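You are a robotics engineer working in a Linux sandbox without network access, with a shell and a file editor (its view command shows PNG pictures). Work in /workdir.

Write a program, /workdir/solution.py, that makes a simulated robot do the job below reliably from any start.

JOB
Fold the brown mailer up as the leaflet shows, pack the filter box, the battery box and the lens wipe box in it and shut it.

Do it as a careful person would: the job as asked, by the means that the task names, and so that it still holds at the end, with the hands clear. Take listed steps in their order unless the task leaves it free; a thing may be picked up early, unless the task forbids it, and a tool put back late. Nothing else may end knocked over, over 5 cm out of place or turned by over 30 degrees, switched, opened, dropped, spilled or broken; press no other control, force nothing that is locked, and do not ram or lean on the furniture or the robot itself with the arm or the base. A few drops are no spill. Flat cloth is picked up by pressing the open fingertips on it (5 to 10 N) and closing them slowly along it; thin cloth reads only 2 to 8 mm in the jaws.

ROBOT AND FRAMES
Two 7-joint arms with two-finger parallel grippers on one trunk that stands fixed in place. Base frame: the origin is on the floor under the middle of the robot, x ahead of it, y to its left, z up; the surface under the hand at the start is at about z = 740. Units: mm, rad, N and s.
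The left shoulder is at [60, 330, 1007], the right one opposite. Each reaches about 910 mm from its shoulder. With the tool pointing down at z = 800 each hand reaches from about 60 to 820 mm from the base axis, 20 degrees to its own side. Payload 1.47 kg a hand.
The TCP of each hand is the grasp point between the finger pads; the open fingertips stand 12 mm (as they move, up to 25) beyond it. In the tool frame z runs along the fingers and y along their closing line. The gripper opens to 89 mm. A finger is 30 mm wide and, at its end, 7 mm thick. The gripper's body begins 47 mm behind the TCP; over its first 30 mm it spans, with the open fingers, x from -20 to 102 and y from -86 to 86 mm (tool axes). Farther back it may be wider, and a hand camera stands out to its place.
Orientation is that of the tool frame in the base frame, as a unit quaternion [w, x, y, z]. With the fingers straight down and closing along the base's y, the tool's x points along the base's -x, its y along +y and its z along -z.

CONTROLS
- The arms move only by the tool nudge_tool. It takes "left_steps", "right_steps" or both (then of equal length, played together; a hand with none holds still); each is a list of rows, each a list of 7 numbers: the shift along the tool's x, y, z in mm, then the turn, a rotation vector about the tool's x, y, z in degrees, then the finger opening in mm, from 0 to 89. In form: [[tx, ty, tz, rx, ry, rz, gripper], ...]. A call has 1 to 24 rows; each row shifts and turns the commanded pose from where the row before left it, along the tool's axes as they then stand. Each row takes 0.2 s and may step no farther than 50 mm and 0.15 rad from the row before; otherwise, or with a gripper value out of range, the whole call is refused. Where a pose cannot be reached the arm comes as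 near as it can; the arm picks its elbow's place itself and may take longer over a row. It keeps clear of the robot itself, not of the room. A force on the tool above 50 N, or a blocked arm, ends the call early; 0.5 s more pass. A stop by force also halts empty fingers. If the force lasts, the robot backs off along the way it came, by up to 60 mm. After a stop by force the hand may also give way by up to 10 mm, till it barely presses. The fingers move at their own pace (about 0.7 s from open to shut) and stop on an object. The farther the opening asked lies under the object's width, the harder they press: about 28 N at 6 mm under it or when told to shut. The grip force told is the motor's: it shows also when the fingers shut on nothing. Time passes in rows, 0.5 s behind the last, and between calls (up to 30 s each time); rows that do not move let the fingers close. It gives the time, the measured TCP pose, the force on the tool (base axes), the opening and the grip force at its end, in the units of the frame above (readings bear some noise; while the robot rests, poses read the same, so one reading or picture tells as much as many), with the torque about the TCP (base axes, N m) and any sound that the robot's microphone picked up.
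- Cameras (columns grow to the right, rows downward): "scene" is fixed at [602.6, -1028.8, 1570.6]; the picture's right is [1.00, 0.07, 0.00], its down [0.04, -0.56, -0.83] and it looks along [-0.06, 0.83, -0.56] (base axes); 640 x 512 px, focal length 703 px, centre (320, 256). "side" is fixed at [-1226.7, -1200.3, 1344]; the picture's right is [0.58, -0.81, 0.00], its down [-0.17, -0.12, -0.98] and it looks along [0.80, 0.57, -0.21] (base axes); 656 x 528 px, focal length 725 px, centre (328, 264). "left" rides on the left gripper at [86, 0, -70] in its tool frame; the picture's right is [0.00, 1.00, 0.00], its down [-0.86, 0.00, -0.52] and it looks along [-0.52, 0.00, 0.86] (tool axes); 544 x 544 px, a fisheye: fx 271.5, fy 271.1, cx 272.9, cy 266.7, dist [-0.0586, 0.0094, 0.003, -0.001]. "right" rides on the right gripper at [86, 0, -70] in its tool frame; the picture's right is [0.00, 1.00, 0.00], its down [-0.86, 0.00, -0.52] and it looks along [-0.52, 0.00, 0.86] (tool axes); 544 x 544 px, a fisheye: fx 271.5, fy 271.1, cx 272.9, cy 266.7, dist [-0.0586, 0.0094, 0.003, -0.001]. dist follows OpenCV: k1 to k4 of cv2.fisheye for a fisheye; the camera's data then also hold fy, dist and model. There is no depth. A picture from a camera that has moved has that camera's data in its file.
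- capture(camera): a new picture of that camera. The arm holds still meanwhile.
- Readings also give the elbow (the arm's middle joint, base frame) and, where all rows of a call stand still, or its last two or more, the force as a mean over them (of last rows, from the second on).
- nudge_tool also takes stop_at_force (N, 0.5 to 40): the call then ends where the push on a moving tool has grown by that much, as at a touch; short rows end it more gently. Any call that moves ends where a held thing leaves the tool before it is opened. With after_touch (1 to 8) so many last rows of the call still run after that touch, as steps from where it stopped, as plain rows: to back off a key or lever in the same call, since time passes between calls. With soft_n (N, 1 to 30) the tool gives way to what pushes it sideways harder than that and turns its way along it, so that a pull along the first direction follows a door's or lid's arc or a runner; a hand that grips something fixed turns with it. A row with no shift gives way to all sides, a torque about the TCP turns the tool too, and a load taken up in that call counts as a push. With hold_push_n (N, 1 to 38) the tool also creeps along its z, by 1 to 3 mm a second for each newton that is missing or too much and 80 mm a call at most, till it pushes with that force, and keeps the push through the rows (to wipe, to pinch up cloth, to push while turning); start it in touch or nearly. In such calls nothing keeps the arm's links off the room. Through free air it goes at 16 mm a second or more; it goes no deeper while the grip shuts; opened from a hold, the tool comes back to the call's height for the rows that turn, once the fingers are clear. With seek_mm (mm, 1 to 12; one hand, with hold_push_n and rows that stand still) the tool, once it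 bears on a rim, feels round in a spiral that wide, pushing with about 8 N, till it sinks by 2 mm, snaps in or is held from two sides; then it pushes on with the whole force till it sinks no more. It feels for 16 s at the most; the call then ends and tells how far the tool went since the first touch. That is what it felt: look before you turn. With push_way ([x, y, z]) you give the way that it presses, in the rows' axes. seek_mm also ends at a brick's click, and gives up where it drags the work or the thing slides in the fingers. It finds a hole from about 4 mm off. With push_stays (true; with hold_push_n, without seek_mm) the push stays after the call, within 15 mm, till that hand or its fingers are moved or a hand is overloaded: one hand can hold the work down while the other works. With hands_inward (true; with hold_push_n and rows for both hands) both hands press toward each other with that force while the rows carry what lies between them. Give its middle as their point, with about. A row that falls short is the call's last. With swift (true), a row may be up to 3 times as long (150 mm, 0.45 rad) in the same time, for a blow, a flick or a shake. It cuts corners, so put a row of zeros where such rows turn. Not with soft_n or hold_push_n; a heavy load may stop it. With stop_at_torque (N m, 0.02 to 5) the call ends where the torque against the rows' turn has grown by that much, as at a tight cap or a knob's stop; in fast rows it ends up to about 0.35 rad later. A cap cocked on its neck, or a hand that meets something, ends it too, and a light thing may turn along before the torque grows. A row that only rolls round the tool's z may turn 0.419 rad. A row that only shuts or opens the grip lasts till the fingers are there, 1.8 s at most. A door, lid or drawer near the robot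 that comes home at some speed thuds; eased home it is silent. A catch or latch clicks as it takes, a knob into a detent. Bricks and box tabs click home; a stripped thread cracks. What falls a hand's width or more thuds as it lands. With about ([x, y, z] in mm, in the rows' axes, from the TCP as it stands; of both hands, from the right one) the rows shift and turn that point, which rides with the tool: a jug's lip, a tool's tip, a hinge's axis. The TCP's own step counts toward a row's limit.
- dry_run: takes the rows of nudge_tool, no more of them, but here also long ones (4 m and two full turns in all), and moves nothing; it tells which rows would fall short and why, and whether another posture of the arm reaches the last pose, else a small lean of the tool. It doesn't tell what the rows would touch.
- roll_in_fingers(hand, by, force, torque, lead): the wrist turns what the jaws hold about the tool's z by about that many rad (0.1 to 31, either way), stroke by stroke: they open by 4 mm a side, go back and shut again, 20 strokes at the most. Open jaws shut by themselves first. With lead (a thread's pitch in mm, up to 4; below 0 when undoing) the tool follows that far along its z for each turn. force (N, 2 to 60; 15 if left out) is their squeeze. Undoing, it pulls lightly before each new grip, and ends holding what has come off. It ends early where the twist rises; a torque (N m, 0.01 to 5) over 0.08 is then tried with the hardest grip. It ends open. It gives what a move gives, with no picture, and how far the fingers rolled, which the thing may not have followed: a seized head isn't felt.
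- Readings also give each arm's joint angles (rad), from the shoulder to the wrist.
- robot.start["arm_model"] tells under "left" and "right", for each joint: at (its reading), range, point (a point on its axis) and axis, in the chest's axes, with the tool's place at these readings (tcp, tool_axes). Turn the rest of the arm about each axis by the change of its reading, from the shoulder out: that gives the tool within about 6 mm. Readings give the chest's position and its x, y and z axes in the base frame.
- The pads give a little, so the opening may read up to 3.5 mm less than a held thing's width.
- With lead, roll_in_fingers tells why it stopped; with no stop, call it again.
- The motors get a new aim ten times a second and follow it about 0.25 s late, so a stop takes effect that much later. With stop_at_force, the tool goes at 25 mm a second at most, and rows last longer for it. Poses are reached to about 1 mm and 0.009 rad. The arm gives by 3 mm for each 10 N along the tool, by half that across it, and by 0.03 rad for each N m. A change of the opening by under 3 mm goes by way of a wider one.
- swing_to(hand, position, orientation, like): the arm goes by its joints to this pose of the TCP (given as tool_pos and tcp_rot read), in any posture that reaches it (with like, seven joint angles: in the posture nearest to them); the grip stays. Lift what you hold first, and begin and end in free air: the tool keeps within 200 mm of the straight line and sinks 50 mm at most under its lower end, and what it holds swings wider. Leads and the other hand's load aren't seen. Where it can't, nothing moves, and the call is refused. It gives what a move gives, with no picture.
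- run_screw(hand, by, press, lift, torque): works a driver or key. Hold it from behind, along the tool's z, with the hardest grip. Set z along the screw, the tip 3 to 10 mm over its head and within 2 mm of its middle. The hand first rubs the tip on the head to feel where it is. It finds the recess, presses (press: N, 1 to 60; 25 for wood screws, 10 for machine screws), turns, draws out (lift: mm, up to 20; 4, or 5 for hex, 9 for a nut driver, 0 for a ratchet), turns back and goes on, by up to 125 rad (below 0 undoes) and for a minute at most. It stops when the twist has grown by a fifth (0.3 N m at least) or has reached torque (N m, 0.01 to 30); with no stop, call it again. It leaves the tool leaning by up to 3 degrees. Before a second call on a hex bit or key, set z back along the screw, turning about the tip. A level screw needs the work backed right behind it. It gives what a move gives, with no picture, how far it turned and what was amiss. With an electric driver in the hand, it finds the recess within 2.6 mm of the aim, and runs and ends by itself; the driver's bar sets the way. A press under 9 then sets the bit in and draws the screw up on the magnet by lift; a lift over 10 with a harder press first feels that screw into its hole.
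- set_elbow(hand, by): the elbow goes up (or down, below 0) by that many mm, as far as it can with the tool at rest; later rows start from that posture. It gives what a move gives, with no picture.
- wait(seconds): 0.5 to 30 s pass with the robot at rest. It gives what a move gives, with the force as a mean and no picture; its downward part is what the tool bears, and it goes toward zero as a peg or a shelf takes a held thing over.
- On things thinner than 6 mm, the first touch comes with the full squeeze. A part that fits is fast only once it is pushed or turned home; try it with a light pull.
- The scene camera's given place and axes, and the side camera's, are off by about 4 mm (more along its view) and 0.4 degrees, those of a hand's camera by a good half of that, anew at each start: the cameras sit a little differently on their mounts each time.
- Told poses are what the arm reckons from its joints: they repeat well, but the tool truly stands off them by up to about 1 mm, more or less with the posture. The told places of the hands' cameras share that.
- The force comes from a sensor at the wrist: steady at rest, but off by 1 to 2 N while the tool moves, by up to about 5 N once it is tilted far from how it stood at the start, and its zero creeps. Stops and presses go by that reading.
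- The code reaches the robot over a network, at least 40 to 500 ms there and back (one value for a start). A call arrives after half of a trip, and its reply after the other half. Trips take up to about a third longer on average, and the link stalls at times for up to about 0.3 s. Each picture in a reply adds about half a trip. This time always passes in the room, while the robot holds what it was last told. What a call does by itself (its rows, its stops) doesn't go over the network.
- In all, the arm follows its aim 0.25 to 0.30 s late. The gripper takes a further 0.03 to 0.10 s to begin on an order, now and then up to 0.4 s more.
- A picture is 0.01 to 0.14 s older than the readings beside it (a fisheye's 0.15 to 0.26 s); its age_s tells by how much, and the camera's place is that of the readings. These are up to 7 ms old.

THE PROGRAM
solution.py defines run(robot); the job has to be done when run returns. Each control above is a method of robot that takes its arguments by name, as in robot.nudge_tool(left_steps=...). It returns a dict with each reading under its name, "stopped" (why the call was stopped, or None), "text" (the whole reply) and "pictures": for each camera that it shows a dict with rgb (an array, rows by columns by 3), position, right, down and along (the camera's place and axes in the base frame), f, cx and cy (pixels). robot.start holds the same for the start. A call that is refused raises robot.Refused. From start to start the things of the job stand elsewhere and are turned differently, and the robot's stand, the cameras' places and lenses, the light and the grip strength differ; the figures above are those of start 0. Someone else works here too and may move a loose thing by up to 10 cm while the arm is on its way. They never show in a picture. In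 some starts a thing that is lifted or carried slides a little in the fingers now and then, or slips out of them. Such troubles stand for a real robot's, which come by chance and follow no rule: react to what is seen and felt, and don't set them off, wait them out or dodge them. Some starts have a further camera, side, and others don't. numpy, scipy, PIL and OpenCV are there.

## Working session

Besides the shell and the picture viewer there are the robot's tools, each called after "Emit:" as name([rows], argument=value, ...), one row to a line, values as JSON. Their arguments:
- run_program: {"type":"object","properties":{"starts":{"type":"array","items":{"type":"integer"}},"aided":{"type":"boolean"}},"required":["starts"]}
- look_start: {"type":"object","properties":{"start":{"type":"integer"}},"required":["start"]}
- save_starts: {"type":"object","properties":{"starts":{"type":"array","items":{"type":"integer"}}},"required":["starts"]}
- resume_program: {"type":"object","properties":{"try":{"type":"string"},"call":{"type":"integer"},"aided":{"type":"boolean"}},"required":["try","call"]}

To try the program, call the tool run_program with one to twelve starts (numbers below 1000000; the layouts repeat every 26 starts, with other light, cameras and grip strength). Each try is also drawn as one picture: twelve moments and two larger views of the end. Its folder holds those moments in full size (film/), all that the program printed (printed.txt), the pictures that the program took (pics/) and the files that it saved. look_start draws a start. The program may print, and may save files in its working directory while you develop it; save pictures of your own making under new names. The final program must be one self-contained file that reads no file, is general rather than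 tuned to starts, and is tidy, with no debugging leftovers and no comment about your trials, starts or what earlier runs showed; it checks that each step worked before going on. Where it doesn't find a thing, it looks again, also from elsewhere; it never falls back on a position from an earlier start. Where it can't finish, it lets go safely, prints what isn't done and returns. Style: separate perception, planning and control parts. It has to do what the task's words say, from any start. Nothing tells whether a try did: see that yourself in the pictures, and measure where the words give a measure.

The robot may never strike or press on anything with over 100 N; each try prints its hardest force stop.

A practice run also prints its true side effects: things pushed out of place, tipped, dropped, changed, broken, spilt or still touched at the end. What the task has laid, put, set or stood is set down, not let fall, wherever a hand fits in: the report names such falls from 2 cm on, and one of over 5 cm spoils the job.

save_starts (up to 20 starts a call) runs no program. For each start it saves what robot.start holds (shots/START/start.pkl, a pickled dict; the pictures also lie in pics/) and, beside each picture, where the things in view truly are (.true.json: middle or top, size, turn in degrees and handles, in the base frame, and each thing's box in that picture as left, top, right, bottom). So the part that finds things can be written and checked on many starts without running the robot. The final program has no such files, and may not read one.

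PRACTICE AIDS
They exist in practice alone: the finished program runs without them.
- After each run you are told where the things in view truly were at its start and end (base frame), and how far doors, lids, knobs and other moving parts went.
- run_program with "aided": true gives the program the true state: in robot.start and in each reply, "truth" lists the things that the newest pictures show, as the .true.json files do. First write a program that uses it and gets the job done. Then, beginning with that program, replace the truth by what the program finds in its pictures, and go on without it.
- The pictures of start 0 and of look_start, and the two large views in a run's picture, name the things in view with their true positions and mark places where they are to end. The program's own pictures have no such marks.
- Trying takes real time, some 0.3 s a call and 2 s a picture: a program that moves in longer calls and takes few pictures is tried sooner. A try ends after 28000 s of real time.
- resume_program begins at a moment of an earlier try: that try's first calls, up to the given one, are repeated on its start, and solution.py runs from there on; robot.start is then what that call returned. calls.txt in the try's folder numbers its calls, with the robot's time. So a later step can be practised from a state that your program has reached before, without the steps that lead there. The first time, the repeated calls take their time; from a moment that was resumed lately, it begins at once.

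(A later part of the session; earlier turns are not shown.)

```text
truly, at the end (base frame, mm): brown mailer middle [493.0, -28.0, 741.0], turned -87.0 degrees; brown mailer inside top [497.0, -28.0, 743.0], turned -87.0 degrees; battery box middle [508.0, 32.0, 754.0], turned -87.0 degrees; lens wipe box middle [507.0, -80.0, 752.0], turned -87.0 degrees; brown mailer left wall top middle [489.0, 67.0, 804.0], turned to 90.9 degrees (shut 90.0, open 0.0); brown mailer right wall top middle [498.0, -123.0, 805.0], turned to 87.3 degrees (shut 90.0, open 0.0); brown mailer left front ear middle [455.0, 65.0, 772.0], turned to 89.6 degrees (shut 90.0, open 0.0); brown mailer left lid wing middle [490.0, 60.0, 781.0], turned to 87.9 degrees (shut 90.0, open 0.0); brown mailer right front ear middle [465.0, -125.0, 772.0], turned to 89.6 degrees (shut 90.0, open 0.0); brown mailer right lid wing middle [499.0, -116.0, 781.0], turned to 87.9 degrees (shut 90.0, open 0.0); brown mailer lid middle [495.0, -28.0, 804.0], turned to 90.2 degrees (shut 90.0, open 0.0); brown mailer left outer wall middle [488.0, 70.0, 773.0], turned to 89.6 degrees (shut 90.0, open 0.0); brown mailer left inner wall middle [489.0, 64.0, 773.0], turned to 89.6 degrees (shut 90.0, open 0.0); brown mailer right inner wall middle [498.0, -120.0, 774.0], turned to 93.1 degrees (shut 90.0, open 0.0); brown mailer right outer wall middle [499.0, -127.0, 773.0], turned to 89.6 degrees (shut 90.0, open 0.0); brown mailer tuck flap middle [435.0, -31.0, 776.0], turned to 89.4 degrees (shut 90.0, open 0.0)
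truly, parts that move: brown mailer left inner wall turns from 90 (shut) to 0 (open) degrees: 0 at the start, 0 to 139.5 on the way, 89.6 at the end; brown mailer left wall top turns from 90 (shut) to 0 (open) degrees: 0 at the start, -2.7 to 93.5 on the way, 90.9 at the end; brown mailer left outer wall turns from 90 (shut) to 0 (open) degrees: 0 at the start, 0 to 90.5 on the way, 89.6 at the end; brown mailer left front ear turns from 90 (shut) to 0 (open) degrees: -0 at the start, -1.9 to 146.6 on the way, 89.6 at the end; brown mailer right lid wing turns from 90 (shut) to 0 (open) degrees: 0 at the start, -0.3 to 89.2 on the way, 87.9 at the end; brown mailer left back ear turns from 90 (shut) to 0 (open) degrees: 0 at the start, -1.3 to 144.8 on the way, 89.5 at the end; brown mailer tuck flap turns from 90 (shut) to 0 (open) degrees: -0 at the start, -0.1 to 111.7 on the way, 89.4 at the end; brown mailer right back ear turns from 90 (shut) to 0 (open) degrees: 0 at the start, -0.8 to 142.6 on the way, 89.5 at the end
The mailer is folded, packed and shut.

start 128: the program ran to its end; ended at 1140 s after 447 calls; force stops 0; side effects: none; picture: runs/078_start128/film.png
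truly, at the start (base frame, mm): brown mailer middle [528.0, 123.0, 741.0], turned -101.0 degrees; filter box middle [428.0, 377.0, 748.0], turned -148.0 degrees; brown mailer inside top [532.0, 122.0, 743.0], turned -101.0 degrees; battery box middle [534.0, -187.0, 751.0], turned -145.0 degrees; lens wipe box middle [751.0, -177.0, 749.0], turned 96.0 degrees; brown mailer right inner wall middle [489.0, -73.0, 741.0], turned to 0.0 degrees (shut 90.0, open 0.0); brown mailer right wall top middle [496.0, -39.0, 741.0], turned to 0.0 degrees (shut 90.0, open 0.0); brown mailer right outer wall middle [503.0, -5.0, 741.0], turned to 0.0 degrees (shut 90.0, open 0.0); brown mailer right front ear middle [414.0, 20.0, 741.0], turned to -0.0 degrees (shut 90.0, open 0.0); brown mailer right back ear middle [594.0, -15.0, 741.0], turned to 0.0 degrees (shut 90.0, open 0.0); brown mailer left front ear middle [462.0, 261.0, 741.0], turned to -0.0 degrees (shut 90.0, open 0.0); brown mailer front wall middle [437.0, 141.0, 741.0], turned to 0.0 degrees (shut 90.0, open 0.0); brown mailer right lid wing middle [688.0, -22.0, 741.0], turned to 0.0 degrees (shut 90.0, open 0.0); brown mailer left outer wall middle [553.0, 250.0, 741.0], turned to 0.0 degrees (shut 90.0, open 0.0); brown mailer left wall top middle [560.0, 284.0, 741.0], turned to 0.0 degrees (shut 90.0, open 0.0); brown mailer left inner wall middle [567.0, 318.0, 741.0], turned to 0.0 degrees (shut 90.0, open 0.0)
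truly, at the end (base frame, mm): brown mailer middle [476.0, -30.0, 741.0], turned -86.0 degrees; filter box middle [456.0, -29.0, 751.0], turned 94.0 degrees; brown mailer inside top [480.0, -30.0, 743.0], turned -86.0 degrees; battery box middle [487.0, 28.0, 754.0], turned -86.0 degrees; lens wipe box middle [493.0, -81.0, 752.0], turned 95.0 degrees; brown mailer left wall top middle [469.0, 64.0, 805.0], turned to 87.9 degrees (shut 90.0, open 0.0); brown mailer right wall top middle [483.0, -125.0, 805.0], turned to 88.2 degrees (shut 90.0, open 0.0); brown mailer left front ear middle [435.0, 62.0, 772.0], turned to 89.5 degrees (shut 90.0, open 0.0); brown mailer left lid wing middle [471.0, 57.0, 780.0], turned to 87.9 degrees (shut 90.0, open 0.0); brown mailer right front ear middle [449.0, -128.0, 772.0], turned to 89.5 degrees (shut 90.0, open 0.0); brown mailer right lid wing middle [483.0, -118.0, 780.0], turned to 88.0 degrees (shut 90.0, open 0.0); brown mailer lid middle [477.0, -30.0, 804.0], turned to 90.6 degrees (shut 90.0, open 0.0); brown mailer left outer wall middle [469.0, 68.0, 773.0], turned to 89.6 degrees (shut 90.0, open 0.0); brown mailer left inner wall middle [470.0, 61.0, 774.0], turned to 92.5 degrees (shut 90.0, open 0.0); brown mailer right inner wall middle [483.0, -122.0, 774.0], turned to 92.1 degrees (shut 90.0, open 0.0); brown mailer right outer wall middle [483.0, -129.0, 773.0], turned to 89.6 degrees (shut 90.0, open 0.0)
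truly, parts that move: brown mailer right inner wall turns from 90 (shut) to 0 (open) degrees: 0 at the start, 0 to 140 on the way, 92.1 at the end; brown mailer right wall top turns from 90 (shut) to 0 (open) degrees: 0 at the start, -2.2 to 91.6 on the way, 88.2 at the end; brown mailer right outer wall turns from 90 (shut) to 0 (open) degrees: 0 at the start, -0.8 to 90.5 on the way, 89.6 at the end; brown mailer right front ear turns from 90 (shut) to 0 (open) degrees: -0 at the start, -0.1 to 146.4 on the way, 89.5 at the end; brown mailer right back ear turns from 90 (shut) to 0 (open) degrees: 0 at the start, -0.8 to 141.6 on the way, 89.6 at the end; brown mailer left front ear turns from 90 (shut) to 0 (open) degrees: -0 at the start, -2.1 to 149.2 on the way, 89.5 at the end; brown mailer front wall turns from 90 (shut) to 0 (open) degrees: 0 at the start, 0 to 136 on the way, 89.5 at the end; brown mailer right lid wing turns from 90 (shut) to 0 (open) degrees: 0 at the start, -0.4 to 88.8 on the way, 88 at the end
Trying again: the lens wipe box has moved.
The mailer is folded, packed and shut.

start 129: the program ran to its end; ended at 1281 s after 482 calls; force stops 0; side effects: none; picture: runs/078_start129/film.png
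truly, at the start (base frame, mm): brown mailer middle [516.0, 68.0, 741.0], turned -93.0 degrees; filter box middle [427.0, 417.0, 748.0], turned 165.0 degrees; brown mailer inside top [520.0, 67.0, 743.0], turned -93.0 degrees; battery box middle [381.0, -201.0, 751.0], turned -41.0 degrees; lens wipe box middle [605.0, -267.0, 749.0], turned -57.0 degrees; brown mailer left outer wall middle [523.0, 197.0, 741.0], turned to 0.0 degrees (shut 90.0, open 0.0); brown mailer left wall top middle [525.0, 232.0, 741.0], turned to 0.0 degrees (shut 90.0, open 0.0); brown mailer left front ear middle [431.0, 194.0, 741.0], turned to -0.0 degrees (shut 90.0, open 0.0); brown mailer left inner wall middle [526.0, 266.0, 741.0], turned to 0.0 degrees (shut 90.0, open 0.0); brown mailer right inner wall middle [506.0, -131.0, 741.0], turned to 0.0 degrees (shut 90.0, open 0.0); brown mailer right wall top middle [508.0, -97.0, 741.0], turned to 0.0 degrees (shut 90.0, open 0.0); brown mailer left back ear middle [614.0, 185.0, 741.0], turned to 0.0 degrees (shut 90.0, open 0.0); brown mailer right front ear middle [418.0, -50.0, 741.0], turned to -0.0 degrees (shut 90.0, open 0.0); brown mailer right outer wall middle [509.0, -62.0, 741.0], turned to 0.0 degrees (shut 90.0, open 0.0); brown mailer front wall middle [423.0, 72.0, 741.0], turned to 0.0 degrees (shut 90.0, open 0.0); brown mailer back wall middle [609.0, 63.0, 741.0], turned to -0.0 degrees (shut 90.0, open 0.0)
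truly, at the end (base frame, mm): brown mailer middle [495.0, -26.0, 741.0], turned -86.0 degrees; filter box middle [475.0, -23.0, 751.0], turned 94.0 degrees; brown mailer inside top [499.0, -26.0, 743.0], turned -86.0 degrees; battery box middle [507.0, 34.0, 754.0], turned -86.0 degrees; lens wipe box middle [514.0, -76.0, 752.0], turned -85.0 degrees; brown mailer left wall top middle [488.0, 69.0, 805.0], turned to 86.9 degrees (shut 90.0, open 0.0); brown mailer right wall top middle [502.0, -121.0, 805.0], turned to 89.5 degrees (shut 90.0, open 0.0); brown mailer left front ear middle [454.0, 66.0, 771.0], turned to 89.6 degrees (shut 90.0, open 0.0); brown mailer left lid wing middle [489.0, 62.0, 781.0], turned to 87.9 degrees (shut 90.0, open 0.0); brown mailer right front ear middle [468.0, -123.0, 771.0], turned to 89.6 degrees (shut 90.0, open 0.0); brown mailer right lid wing middle [502.0, -114.0, 781.0], turned to 88.0 degrees (shut 90.0, open 0.0); brown mailer lid middle [496.0, -26.0, 805.0], turned to 90.3 degrees (shut 90.0, open 0.0); brown mailer left outer wall middle [487.0, 72.0, 773.0], turned to 89.6 degrees (shut 90.0, open 0.0); brown mailer left inner wall middle [488.0, 66.0, 774.0], turned to 93.5 degrees (shut 90.0, open 0.0); brown mailer right outer wall middle [502.0, -124.0, 773.0], turned to 89.6 degrees (shut 90.0, open 0.0); brown mailer right inner wall middle [501.0, -118.0, 774.0], turned to 90.8 degrees (shut 90.0, open 0.0)
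truly, parts that move: brown mailer left outer wall turns from 90 (shut) to 0 (open) degrees: 0 at the start, -0.1 to 90.5 on the way, 89.6 at the end; brown mailer left wall top turns from 90 (shut) to 0 (open) degrees: 0 at the start, -2.8 to 89.2 on the way, 86.9 at the end; brown mailer left front ear turns from 90 (shut) to 0 (open) degrees: -0 at the start, -1.7 to 148.7 on the way, 89.6 at the end; brown mailer left inner wall turns from 90 (shut) to 0 (open) degrees: 0 at the start, 0 to 140.8 on the way, 93.5 at the end; brown mailer right inner wall turns from 90 (shut) to 0 (open) degrees: 0 at the start, 0 to 140.1 on the way, 90.8 at the end; brown mailer right wall top turns from 90 (shut) to 0 (open) degrees: 0 at the start, -2.8 to 93.1 on the way, 89.5 at the end; brown mailer left back ear turns from 90 (shut) to 0 (open) degrees: 0 at the start, -2.6 to 142 on the way, 89.5 at the end; brown mailer right front ear turns from 90 (shut) to 0 (open) degrees: -0 at the start, -0.5 to 148 on the way, 89.6 at the end
Trying again: the filter box has moved.
The mailer is folded, packed and shut.

start 130: the program ran to its end; ended at 1245 s after 487 calls; force stops 0; side effects: none; picture: runs/078_start130/film.png
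truly, at the start (base frame, mm): brown mailer middle [542.0, 38.0, 741.0], turned 58.0 degrees; filter box middle [543.0, 368.0, 748.0], turned 162.0 degrees; brown mailer inside top [539.0, 40.0, 743.0], turned 58.0 degrees; battery box middle [497.0, -263.0, 751.0], turned 1.0 degrees; lens wipe box middle [636.0, -229.0, 749.0], turned 21.0 degrees; brown mailer left inner wall middle [435.0, -130.0, 741.0], turned to 0.0 degrees (shut 90.0, open 0.0); brown mailer left front ear middle [554.0, -115.0, 741.0], turned to -0.0 degrees (shut 90.0, open 0.0); brown mailer left wall top middle [454.0, -101.0, 741.0], turned to 0.0 degrees (shut 90.0, open 0.0); brown mailer right lid wing middle [445.0, 230.0, 741.0], turned to 0.0 degrees (shut 90.0, open 0.0); brown mailer left outer wall middle [472.0, -72.0, 741.0], turned to 0.0 degrees (shut 90.0, open 0.0); brown mailer lid middle [386.0, 137.0, 741.0], turned to -0.0 degrees (shut 90.0, open 0.0); brown mailer tuck flap middle [312.0, 184.0, 741.0], turned to -0.0 degrees (shut 90.0, open 0.0); brown mailer right back ear middle [530.0, 190.0, 741.0], turned to 0.0 degrees (shut 90.0, open 0.0); brown mailer back wall middle [463.0, 88.0, 741.0], turned to -0.0 degrees (shut 90.0, open 0.0); brown mailer left back ear middle [399.0, -16.0, 741.0], turned to 0.0 degrees (shut 90.0, open 0.0); brown mailer left lid wing middle [326.0, 44.0, 741.0], turned to 0.0 degrees (shut 90.0, open 0.0)
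truly, at the end (base frame, mm): brown mailer middle [494.0, -41.0, 741.0], turned -83.0 degrees; filter box middle [479.0, -39.0, 751.0], turned 96.0 degrees; brown mailer inside top [498.0, -41.0, 743.0], turned -83.0 degrees; battery box middle [505.0, 19.0, 754.0], turned 97.0 degrees; lens wipe box middle [520.0, -92.0, 752.0], turned 98.0 degrees; brown mailer left wall top middle [482.0, 53.0, 805.0], turned to 88.3 degrees (shut 90.0, open 0.0); brown mailer right wall top middle [506.0, -136.0, 805.0], turned to 87.8 degrees (shut 90.0, open 0.0); brown mailer left front ear middle [447.0, 49.0, 772.0], turned to 89.5 degrees (shut 90.0, open 0.0); brown mailer left lid wing middle [484.0, 46.0, 782.0], turned to 87.9 degrees (shut 90.0, open 0.0); brown mailer left outer wall middle [481.0, 56.0, 773.0], turned to 89.6 degrees (shut 90.0, open 0.0); brown mailer left inner wall middle [482.0, 50.0, 774.0], turned to 92.1 degrees (shut 90.0, open 0.0); brown mailer lid middle [496.0, -41.0, 805.0], turned to 90.5 degrees (shut 90.0, open 0.0); brown mailer right lid wing middle [506.0, -128.0, 782.0], turned to 88.8 degrees (shut 90.0, open 0.0); brown mailer tuck flap middle [436.0, -49.0, 777.0], turned to 88.8 degrees (shut 90.0, open 0.0); brown mailer right inner wall middle [505.0, -132.0, 774.0], turned to 91.7 degrees (shut 90.0, open 0.0); brown mailer right outer wall middle [506.0, -139.0, 773.0], turned to 89.6 degrees (shut 90.0, open 0.0)
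truly, parts that move: brown mailer left inner wall turns from 90 (shut) to 0 (open) degrees: 0 at the start, 0 to 139.9 on the way, 92.1 at the end; brown mailer left front ear turns from 90 (shut) to 0 (open) degrees: -0 at the start, -2.9 to 147.6 on the way, 89.5 at the end; brown mailer left wall top turns from 90 (shut) to 0 (open) degrees: 0 at the start, -2.5 to 90.3 on the way, 88.3 at the end; brown mailer right lid wing turns from 90 (shut) to 0 (open) degrees: 0 at the start, 0 to 89.7 on the way, 88.8 at the end; brown mailer left outer wall turns from 90 (shut) to 0 (open) degrees: 0 at the start, -1 to 90.5 on the way, 89.6 at the end; brown mailer lid turns from 90 (shut) to 0 (open) degrees: -0 at the start, -0.3 to 90.5 on the way, 90.5 at the end; brown mailer tuck flap turns from 90 (shut) to 0 (open) degrees: -0 at the start, -0 to 109.1 on the way, 88.8 at the end; brown mailer right back ear turns from 90 (shut) to 0 (open) degrees: 0 at the start, -0.5 to 141 on the way, 89.6 at the end
The mailer is folded, packed and shut.

start 131: the program ran to its end; ended at 1179 s after 458 calls; force stops 0; side effects: none; picture: runs/078_start131/film.png
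truly, at the start (base frame, mm): brown mailer middle [494.0, 91.0, 741.0], turned -98.0 degrees; filter box middle [418.0, 334.0, 748.0], turned -179.0 degrees; brown mailer inside top [498.0, 91.0, 743.0], turned -98.0 degrees; battery box middle [653.0, -288.0, 751.0], turned 57.0 degrees; lens wipe box middle [495.0, -235.0, 749.0], turned -75.0 degrees; brown mailer left front ear middle [420.0, 225.0, 741.0], turned to -0.0 degrees (shut 90.0, open 0.0); brown mailer right inner wall middle [467.0, -106.0, 741.0], turned to 0.0 degrees (shut 90.0, open 0.0); brown mailer front wall middle [402.0, 104.0, 741.0], turned to 0.0 degrees (shut 90.0, open 0.0); brown mailer left outer wall middle [512.0, 220.0, 741.0], turned to 0.0 degrees (shut 90.0, open 0.0); brown mailer right wall top middle [472.0, -72.0, 741.0], turned to 0.0 degrees (shut 90.0, open 0.0); brown mailer left wall top middle [516.0, 255.0, 741.0], turned to 0.0 degrees (shut 90.0, open 0.0); brown mailer left inner wall middle [521.0, 289.0, 741.0], turned to 0.0 degrees (shut 90.0, open 0.0); brown mailer right outer wall middle [476.0, -37.0, 741.0], turned to 0.0 degrees (shut 90.0, open 0.0); brown mailer right front ear middle [387.0, -18.0, 741.0], turned to -0.0 degrees (shut 90.0, open 0.0); brown mailer left back ear middle [601.0, 200.0, 741.0], turned to 0.0 degrees (shut 90.0, open 0.0); brown mailer back wall middle [586.0, 79.0, 741.0], turned to -0.0 degrees (shut 90.0, open 0.0)
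truly, at the end (base frame, mm): brown mailer middle [494.0, -34.0, 741.0], turned -84.0 degrees; filter box middle [480.0, -33.0, 751.0], turned 6.0 degrees; brown mailer inside top [498.0, -34.0, 743.0], turned -84.0 degrees; battery box middle [508.0, 25.0, 754.0], turned 95.0 degrees; lens wipe box middle [515.0, -85.0, 752.0], turned 96.0 degrees; brown mailer left wall top middle [485.0, 61.0, 805.0], turned to 90.0 degrees (shut 90.0, open 0.0); brown mailer right wall top middle [503.0, -129.0, 805.0], turned to 89.4 degrees (shut 90.0, open 0.0); brown mailer left front ear middle [451.0, 57.0, 772.0], turned to 89.5 degrees (shut 90.0, open 0.0); brown mailer left lid wing middle [486.0, 54.0, 781.0], turned to 87.9 degrees (shut 90.0, open 0.0); brown mailer right front ear middle [470.0, -132.0, 772.0], turned to 89.5 degrees (shut 90.0, open 0.0); brown mailer left outer wall middle [484.0, 64.0, 773.0], turned to 89.6 degrees (shut 90.0, open 0.0); brown mailer lid middle [495.0, -34.0, 804.0], turned to 90.3 degrees (shut 90.0, open 0.0); brown mailer left inner wall middle [485.0, 58.0, 773.0], turned to 90.4 degrees (shut 90.0, open 0.0); brown mailer right lid wing middle [503.0, -121.0, 781.0], turned to 88.4 degrees (shut 90.0, open 0.0); brown mailer right outer wall middle [504.0, -132.0, 773.0], turned to 89.6 degrees (shut 90.0, open 0.0); brown mailer right inner wall middle [503.0, -125.0, 774.0], turned to 90.6 degrees (shut 90.0, open 0.0)
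truly, parts that move: brown mailer left front ear turns from 90 (shut) to 0 (open) degrees: -0 at the start, -1.6 to 151.6 on the way, 89.5 at the end; brown mailer right inner wall turns from 90 (shut) to 0 (open) degrees: 0 at the start, 0 to 139.5 on the way, 90.6 at the end; brown mailer front wall turns from 90 (shut) to 0 (open) degrees: 0 at the start, 0 to 135.6 on the way, 90.1 at the end; brown mailer left outer wall turns from 90 (shut) to 0 (open) degrees: 0 at the start, 0 to 90.4 on the way, 89.6 at the end; brown mailer right wall top turns from 90 (shut) to 0 (open) degrees: 0 at the start, -2.5 to 92.6 on the way, 89.4 at the end; brown mailer left wall top turns from 90 (shut) to 0 (open) degrees: 0 at the start, -2 to 93.2 on the way, 90 at the end; brown mailer left inner wall turns from 90 (shut) to 0 (open) degrees: 0 at the start, 0 to 137.7 on the way, 90.4 at the end; brown mailer right outer wall turns from 90 (shut) to 0 (open) degrees: 0 at the start, -0.1 to 90.5 on the way, 89.6 at the end
Trying again: the battery box slipped out.
The mailer is folded, packed and shut.

start 132: the program ran to its end; ended at 1236 s after 485 calls; force stops 0; side effects: none; picture: runs/078_start132/film.png
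truly, at the start (base frame, mm): brown mailer middle [610.0, -16.0, 741.0], turned 24.0 degrees; filter box middle [514.0, 443.0, 748.0], turned 95.0 degrees; brown mailer inside top [608.0, -12.0, 743.0], turned 24.0 degrees; battery box middle [435.0, -276.0, 751.0], turned -68.0 degrees; lens wipe box middle [649.0, -242.0, 749.0], turned -13.0 degrees; brown mailer left front ear middle [535.0, -149.0, 741.0], turned to -0.0 degrees (shut 90.0, open 0.0); brown mailer right lid wing middle [637.0, 199.0, 741.0], turned to 0.0 degrees (shut 90.0, open 0.0); brown mailer lid middle [536.0, 153.0, 741.0], turned to -0.0 degrees (shut 90.0, open 0.0); brown mailer tuck flap middle [501.0, 234.0, 741.0], turned to -0.0 degrees (shut 90.0, open 0.0); brown mailer left wall top middle [459.0, -82.0, 741.0], turned to 0.0 degrees (shut 90.0, open 0.0); brown mailer left inner wall middle [427.0, -95.0, 741.0], turned to 0.0 degrees (shut 90.0, open 0.0); brown mailer left outer wall middle [491.0, -68.0, 741.0], turned to 0.0 degrees (shut 90.0, open 0.0); brown mailer right back ear middle [685.0, 118.0, 741.0], turned to 0.0 degrees (shut 90.0, open 0.0); brown mailer front wall middle [647.0, -101.0, 741.0], turned to 0.0 degrees (shut 90.0, open 0.0); brown mailer back wall middle [573.0, 70.0, 741.0], turned to -0.0 degrees (shut 90.0, open 0.0); brown mailer left lid wing middle [434.0, 110.0, 741.0], turned to 0.0 degrees (shut 90.0, open 0.0)
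truly, at the end (base frame, mm): brown mailer middle [498.0, -36.0, 741.0], turned -82.0 degrees; filter box middle [486.0, -32.0, 751.0], turned 9.0 degrees; brown mailer inside top [502.0, -35.0, 743.0], turned -82.0 degrees; battery box middle [507.0, 25.0, 754.0], turned 98.0 degrees; lens wipe box middle [524.0, -85.0, 752.0], turned 99.0 degrees; brown mailer left wall top middle [484.0, 58.0, 805.0], turned to 89.6 degrees (shut 90.0, open 0.0); brown mailer right wall top middle [511.0, -130.0, 805.0], turned to 86.1 degrees (shut 90.0, open 0.0); brown mailer left front ear middle [450.0, 53.0, 772.0], turned to 89.5 degrees (shut 90.0, open 0.0); brown mailer left lid wing middle [485.0, 51.0, 782.0], turned to 87.9 degrees (shut 90.0, open 0.0); brown mailer right front ear middle [477.0, -135.0, 772.0], turned to 89.5 degrees (shut 90.0, open 0.0); brown mailer left outer wall middle [484.0, 62.0, 773.0], turned to 89.6 degrees (shut 90.0, open 0.0); brown mailer lid middle [499.0, -36.0, 805.0], turned to 89.2 degrees (shut 90.0, open 0.0); brown mailer left inner wall middle [485.0, 55.0, 774.0], turned to 90.8 degrees (shut 90.0, open 0.0); brown mailer right lid wing middle [510.0, -123.0, 782.0], turned to 88.7 degrees (shut 90.0, open 0.0); brown mailer tuck flap middle [440.0, -44.0, 777.0], turned to 90.3 degrees (shut 90.0, open 0.0); brown mailer right inner wall middle [511.0, -127.0, 774.0], turned to 93.6 degrees (shut 90.0, open 0.0)
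truly, parts that move: brown mailer left front ear turns from 90 (shut) to 0 (open) degrees: -0 at the start, -2 to 145.2 on the way, 89.5 at the end; brown mailer right lid wing turns from 90 (shut) to 0 (open) degrees: 0 at the start, 0 to 88.9 on the way, 88.7 at the end; brown mailer lid turns from 90 (shut) to 0 (open) degrees: -0 at the start, -0.2 to 89.2 on the way, 89.2 at the end; brown mailer tuck flap turns from 90 (shut) to 0 (open) degrees: -0 at the start, -0 to 105.4 on the way, 90.3 at the end; brown mailer left wall top turns from 90 (shut) to 0 (open) degrees: 0 at the start, -2.6 to 91.7 on the way, 89.6 at the end; brown mailer left inner wall turns from 90 (shut) to 0 (open) degrees: 0 at the start, 0 to 140.2 on the way, 90.8 at the end; brown mailer left outer wall turns from 90 (shut) to 0 (open) degrees: 0 at the start, 0 to 90.5 on the way, 89.6 at the end; brown mailer right back ear turns from 90 (shut) to 0 (open) degrees: 0 at the start, -0.5 to 142.4 on the way, 89.6 at the end
The mailer is folded, packed and shut.

start 143: the program ran to its end; ended at 1322 s after 476 calls; force stops 0; side effects: none; picture: runs/078_start143/film.png
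truly, at the start (base frame, mm): brown mailer middle [522.0, -83.0, 741.0], turned -112.0 degrees; filter box middle [486.0, 256.0, 748.0], turned 67.0 degrees; brown mailer inside top [526.0, -84.0, 743.0], turned -112.0 degrees; battery box middle [511.0, -387.0, 751.0], turned -125.0 degrees; lens wipe box middle [501.0, -509.0, 749.0], turned 102.0 degrees; brown mailer left front ear middle [483.0, 65.0, 741.0], turned to -0.0 degrees (shut 90.0, open 0.0); brown mailer front wall middle [436.0, -48.0, 741.0], turned to 0.0 degrees (shut 90.0, open 0.0); brown mailer left outer wall middle [571.0, 38.0, 741.0], turned to 0.0 degrees (shut 90.0, open 0.0); brown mailer left wall top middle [584.0, 70.0, 741.0], turned to 0.0 degrees (shut 90.0, open 0.0); brown mailer left inner wall middle [597.0, 102.0, 741.0], turned to 0.0 degrees (shut 90.0, open 0.0); brown mailer left back ear middle [653.0, -3.0, 741.0], turned to 0.0 degrees (shut 90.0, open 0.0); brown mailer right front ear middle [392.0, -162.0, 741.0], turned to -0.0 degrees (shut 90.0, open 0.0); brown mailer back wall middle [609.0, -117.0, 741.0], turned to -0.0 degrees (shut 90.0, open 0.0); brown mailer right outer wall middle [474.0, -203.0, 741.0], turned to 0.0 degrees (shut 90.0, open 0.0); brown mailer right inner wall middle [448.0, -267.0, 741.0], turned to 0.0 degrees (shut 90.0, open 0.0); brown mailer right wall top middle [461.0, -235.0, 741.0], turned to 0.0 degrees (shut 90.0, open 0.0)
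truly, at the end (base frame, mm): brown mailer middle [487.0, -102.0, 741.0], turned -89.0 degrees; filter box middle [470.0, -98.0, 751.0], turned 1.0 degrees; brown mailer inside top [491.0, -102.0, 743.0], turned -89.0 degrees; battery box middle [507.0, -43.0, 754.0], turned -90.0 degrees; brown mailer left wall top middle [486.0, -7.0, 805.0], turned to 89.2 degrees (shut 90.0, open 0.0); brown mailer right wall top middle [489.0, -197.0, 805.0], turned to 87.8 degrees (shut 90.0, open 0.0); brown mailer right front ear middle [455.0, -198.0, 772.0], turned to 89.5 degrees (shut 90.0, open 0.0); brown mailer left lid wing middle [488.0, -14.0, 781.0], turned to 87.9 degrees (shut 90.0, open 0.0); brown mailer right lid wing middle [491.0, -189.0, 781.0], turned to 88.6 degrees (shut 90.0, open 0.0); brown mailer lid middle [491.0, -102.0, 804.0], turned to 91.5 degrees (shut 90.0, open 0.0); brown mailer left outer wall middle [486.0, -3.0, 773.0], turned to 89.6 degrees (shut 90.0, open 0.0); brown mailer left inner wall middle [486.0, -10.0, 774.0], turned to 91.2 degrees (shut 90.0, open 0.0); brown mailer right outer wall middle [489.0, -200.0, 773.0], turned to 89.6 degrees (shut 90.0, open 0.0); brown mailer right inner wall middle [489.0, -193.0, 774.0], turned to 92.0 degrees (shut 90.0, open 0.0); brown mailer tuck flap middle [430.0, -103.0, 776.0], turned to 87.8 degrees (shut 90.0, open 0.0); brown mailer front wall middle [426.0, -103.0, 773.0], turned to 89.5 degrees (shut 90.0, open 0.0)
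truly, parts that move: brown mailer left front ear turns from 90 (shut) to 0 (open) degrees: -0 at the start, -1.8 to 147.6 on the way, 89.5 at the end; brown mailer front wall turns from 90 (shut) to 0 (open) degrees: 0 at the start, 0 to 135.7 on the way, 89.5 at the end; brown mailer left outer wall turns from 90 (shut) to 0 (open) degrees: 0 at the start, 0 to 90.5 on the way, 89.6 at the end; brown mailer left wall top turns from 90 (shut) to 0 (open) degrees: 0 at the start, -2.7 to 91.4 on the way, 89.2 at the end; brown mailer left inner wall turns from 90 (shut) to 0 (open) degrees: 0 at the start, 0 to 140 on the way, 91.2 at the end; brown mailer left back ear turns from 90 (shut) to 0 (open) degrees: 0 at the start, -1.2 to 146.1 on the way, 89.5 at the end; brown mailer right front ear turns from 90 (shut) to 0 (open) degrees: -0 at the start, -0.3 to 146.2 on the way, 89.5 at the end; brown mailer back wall turns from 90 (shut) to 0 (open) degrees: -0 at the start, -0.1 to 136.6 on the way, 88.6 at the end
Trying again: the right hand did not get hold of the ear.
Trying again: the lens wipe box has moved.
The mailer is folded, packed and shut.
```

```bash
cd /workdir; cat runs/078_start126/printed.txt; ls runs/078_start126 runs/078_start126/film; ls runs/078_start126/pics | grep png | tr '\n' ' '; sed -n 230,510p runs/078_start126/calls.txt | cut -c1-140 | tr '\n' ';' | cut -c1-7000
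```

```text
Stopped because the left side wall could not be folded. Not done: rolling the side walls over, packing, shutting the lid.
runs/078_start126:
calls.txt
film
film.png
pics
printed.txt
solution.py

runs/078_start126/film:
00_0s.png
01_42s.png
02_84s.png
03_130s.png
04_192s.png
05_273s.png
06_386s.png
07_551s.png
08_763s.png
09_901s.png
10_1055s.png
11_1192s.png
000_left.png 000_right.png 000_scene.png 000_side.png 004_left.png 005_right.png 010_left.png 011_right.png 017_left.png 032_right.png 049_left.png 050_right.png 055_left.png 056_right.png 077_left.png 078_right.png 082_left.png 083_right.png 118_left.png 119_right.png 153_left.png 154_right.png 181_left.png 182_right.png 209_left.png 210_right.png 240_left.png 241_right.png 271_left.png 272_right.png 315_left.png 316_right.png 406_left.png 407_right.png 484_left.png 485_right.png 558_left.png 559_right.png 230 637.2 s swing_to;231 639.4 s nudge_tool;232 647.1 s nudge_tool;233 648.4 s nudge_tool;234 649.7 s nudge_tool;235 651.2 s nudge_tool;236 654.5 s swing_to;237 656.6 s nudge_tool;238 660.3 s nudge_tool;239 663.8 s nudge_tool;240 665.3 s nudge_tool;241 666.4 s nudge_tool;242 667.5 s nudge_tool;243 668.6 s nudge_tool;244 669.8 s nudge_tool;245 671.2 s nudge_tool;246 672.1 s nudge_tool;247 673.8 s nudge_tool;248 676.5 s nudge_tool;249 678.0 s nudge_tool;250 679.3 s nudge_tool;251 680.4 s nudge_tool;252 681.7 s nudge_tool;253 683.0 s nudge_tool;254 684.3 s nudge_tool;255 685.6 s nudge_tool;256 686.9 s nudge_tool;257 688.2 s nudge_tool;258 689.1 s nudge_tool;259 692.8 s wait;260 694.9 s nudge_tool;261 696.4 s nudge_tool;262 698.7 s nudge_tool;263 700.0 s nudge_tool;264 702.3 s nudge_tool;265 704.3 s swing_to;266 709.6 s swing_to;267 711.1 s nudge_tool;268 711.3 s capture;269 711.5 s capture;270 717.3 s swing_to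;271 723.2 s swing_to;272 725.7 s nudge_tool;273 727.5 s nudge_tool;274 729.2 s nudge_tool;275 730.7 s nudge_tool;276 733.5 s swing_to;277 735.6 s nudge_tool;278 739.4 s nudge_tool;279 742.9 s nudge_tool;280 744.0 s nudge_tool;281 745.1 s nudge_tool;282 746.2 s nudge_tool;283 747.8 s nudge_tool;284 749.3 s nudge_tool;285 750.2 s nudge_tool;286 755.9 s nudge_tool;287 758.6 s nudge_tool;288 760.2 s nudge_tool;289 762.5 s nudge_tool;290 768.2 s nudge_tool;291 769.5 s nudge_tool;292 770.8 s nudge_tool;293 772.0 s nudge_tool;294 773.1 s nudge_tool;295 774.2 s nudge_tool;296 775.3 s nudge_tool;297 776.4 s nudge_tool;298 777.5 s nudge_tool;299 778.4 s nudge_tool;300 781.5 s nudge_tool;301 782.8 s nudge_tool;302 786.4 s wait;303 788.5 s nudge_tool;304 790.2 s nudge_tool;305 791.1 s nudge_tool;306 793.8 s nudge_tool;307 799.5 s nudge_tool;308 802.2 s nudge_tool;309 807.9 s nudge_tool;310 809.6 s nudge_tool;311 815.3 s nudge_tool;312 816.6 s nudge_tool;313 818.0 s nudge_tool;314 819.3 s nudge_tool;315 820.6 s nudge_tool;316 821.9 s nudge_tool;317 823.2 s nudge_tool;318 824.3 s nudge_tool;319 825.2 s nudge_tool;320 826.1 s nudge_tool;321 829.8 s wait;322 832.1 s nudge_tool;323 838.6 s nudge_tool;324 841.0 s nudge_tool;325 846.7 s nudge_tool;326 849.4 s nudge_tool;327 855.1 s nudge_tool;328 856.8 s nudge_tool;329 862.5 s nudge_tool;330 863.8 s nudge_tool;331 865.1 s nudge_tool;332 866.4 s nudge_tool;333 867.7 s nudge_tool;334 869.0 s nudge_tool;335 870.3 s nudge_tool;336 871.4 s nudge_tool;337 872.3 s nudge_tool;338 876.0 s wait;339 878.3 s nudge_tool;340 884.0 s nudge_tool;341 886.3 s nudge_tool;342 887.4 s nudge_tool;343 888.7 s nudge_tool;344 889.8 s nudge_tool;345 891.2 s nudge_tool;346 892.3 s nudge_tool;347 893.6 s nudge_tool;348 896.6 s nudge_tool;349 898.3 s nudge_tool;350 900.6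 s nudge_tool;351 907.0 s swing_to;352 914.2 s swing_to;353 915.7 s nudge_tool;354 915.8 s capture;355 916.1 s capture;356 922.9 s swing_to;357 929.4 s swing_to;358 931.9 s nudge_tool;359 933.6 s nudge_tool;360 935.4 s nudge_tool;361 936.9 s nudge_tool;362 939.6 s swing_to;363 941.7 s nudge_tool;364 945.6 s nudge_tool;365 949.1 s nudge_tool;366 950.7 s nudge_tool;367 951.9 s nudge_tool;368 953.0 s nudge_tool;369 954.1 s nudge_tool;370 955.5 s nudge_tool;371 956.4 s nudge_tool;372 957.5 s nudge_tool;373 960.2 s nudge_tool;374 961.4 s nudge_tool;375 962.7 s nudge_tool;376 963.8 s nudge_tool;377 965.1 s nudge_tool;378 966.4 s nudge_tool;379 967.7 s nudge_tool;380 969.0 s nudge_tool;381 970.3 s nudge_tool;382 971.4 s nudge_tool;383 975.0 s wait;384 978.1 s nudge_tool;385 979.2 s nudge_tool;386 981.7 s nudge_tool;387 982.8 s nudge_tool;388 985.5 s nudge_tool;389 986.6 s nudge_tool;390 987.9 s nudge_tool;391 988.9 s nudge_tool;392 990.2 s nudge_tool;393 991.5 s nudge_tool;394 992.8 s nudge_tool;395 994.1 s nudge_tool;396 995.4 s nudge_tool;397 996.5 s nudge_tool;398 1000.2 s wait;399 1002.5 s nudge_tool;400 1003.6 s nudge_tool;401 1005.1 s nudge_tool;402 1006.4 s nudge_tool;403 1009.1 s nudge_tool;404 1010.2 s nudge_tool;405 1011.5 s nudge_tool;406 1012.5 s nudge_tool;407 1013.8 s nudge_tool;408 1015.1 s nudge_tool;409 1016.4 s nudge_tool;410 1017.7 s nudge_tool;411 1019.0 s nudge_tool;412 1020.1 s nudge_tool;413 1023.7 s wait;414 1026.0 s nudge_tool;415 1027.2 s nudge_tool;416 1028.7 s nudge_tool;417 1030.1 s nudge_tool;418 1031.4 s nudge_tool;419 1032.5 s nudge_tool;420 1034.0 s nudge_tool;421 1035.1 s nudge_tool;422 1036.4 s nudge_tool;423 1038.5 s nudge_tool;424 1040.2 s nudge_tool;425 1042.5 s nudge_tool;426 1049.0 s swing_to;427 1055.3 s swing_to;428 1056.8 s nudge_tool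;429 1057.0 s capture;430 1057.3 s capture;431 1064.1 s swing_to;432 1070.7 s swing_to;433 1073.2 s nudge_tool;434 1074.8 s nudge_tool;435 1076.5 s nudge_tool;436 1078.0 s nudge_tool;437 1080.8 s swing_to;438 1082.9 s nudge_tool;439 1086.6 s nudge_tool;440 1090.1 s nudge_tool;441 1091.2 s nudge_tool;442 1092.3 s nudge_tool;443 1093.5 s nudge_tool;444 1094.6 s nudge_tool;445 1096.0 s nudge_tool;446 1097.5 s nudge_tool;447 1098.6 s nudge_tool;448 1101.3 s nudge_tool;449 1102.4 s nudge_tool;450 1103.7 s nudge_tool;451 1104.8 s nudge_tool;452 1106.1 s nudge_tool;453 1107.5 s nudge_tool;454 1108.8 s nudge_tool;455 1110.1 s nudge_tool;456 1111.4 s nudge_tool;457 1112.7 s nudge_tool;458 1116.4 s wait;459 1118.1 s nudge_tool;460 1119.5 s nudge_tool;461 1121.6 s nudge_tool;462 1122.7 s nudge_tool;463 1125.5 s nudge_tool;464 1126.6 s nudge_tool;465 1127.9 s nudge_tool;466 1129.0 s nudge_tool;467 1130.3 s nudge_tool;468 1131.6 s nudge_tool;469 1132.9 s nudge_tool;470 1134.2 s nudge_tool;471 1137.9 s wait;472 1139.0 s nudge_tool;473 1140.1 s nudge_tool;474 1142.0 s nudge_tool;475 1143.1 s nudge_tool;476 1145.8 s nudge_tool;477 1146.9 s nudge_tool;478 1148.2 s nudge_tool;479 1149.1 s nudge_tool;480 1150.5 s nudge_tool;481 1151.8 s nudge_tool;482 1153.2 s nudge_tool;483 1154.5 s nudge_tool;484 1158.1 s wait;485 1159.2 s nudge_tool;486 1160.1 s nudge_tool;487 1162.0 s nudge_tool;488 1163.2 s nudge_tool;489 1164.5 s nudge_tool;490 1165.6 s nudge_tool;491 1167.0 s nudge_tool;492 1168.1 s nudge_tool;493 1169.5 s nudge_tool;494 1171.7 s nudge_tool;495 1173.4 s nudge_tool;496 1175.7 s nudge_tool;497 1179.6 s swing_to;498 1185.9 s swing_to;499 1189.8 s swing_to;500 1191.3 s nudge_tool;501 1191.5 s capture;502 1191.7 s capture;
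```

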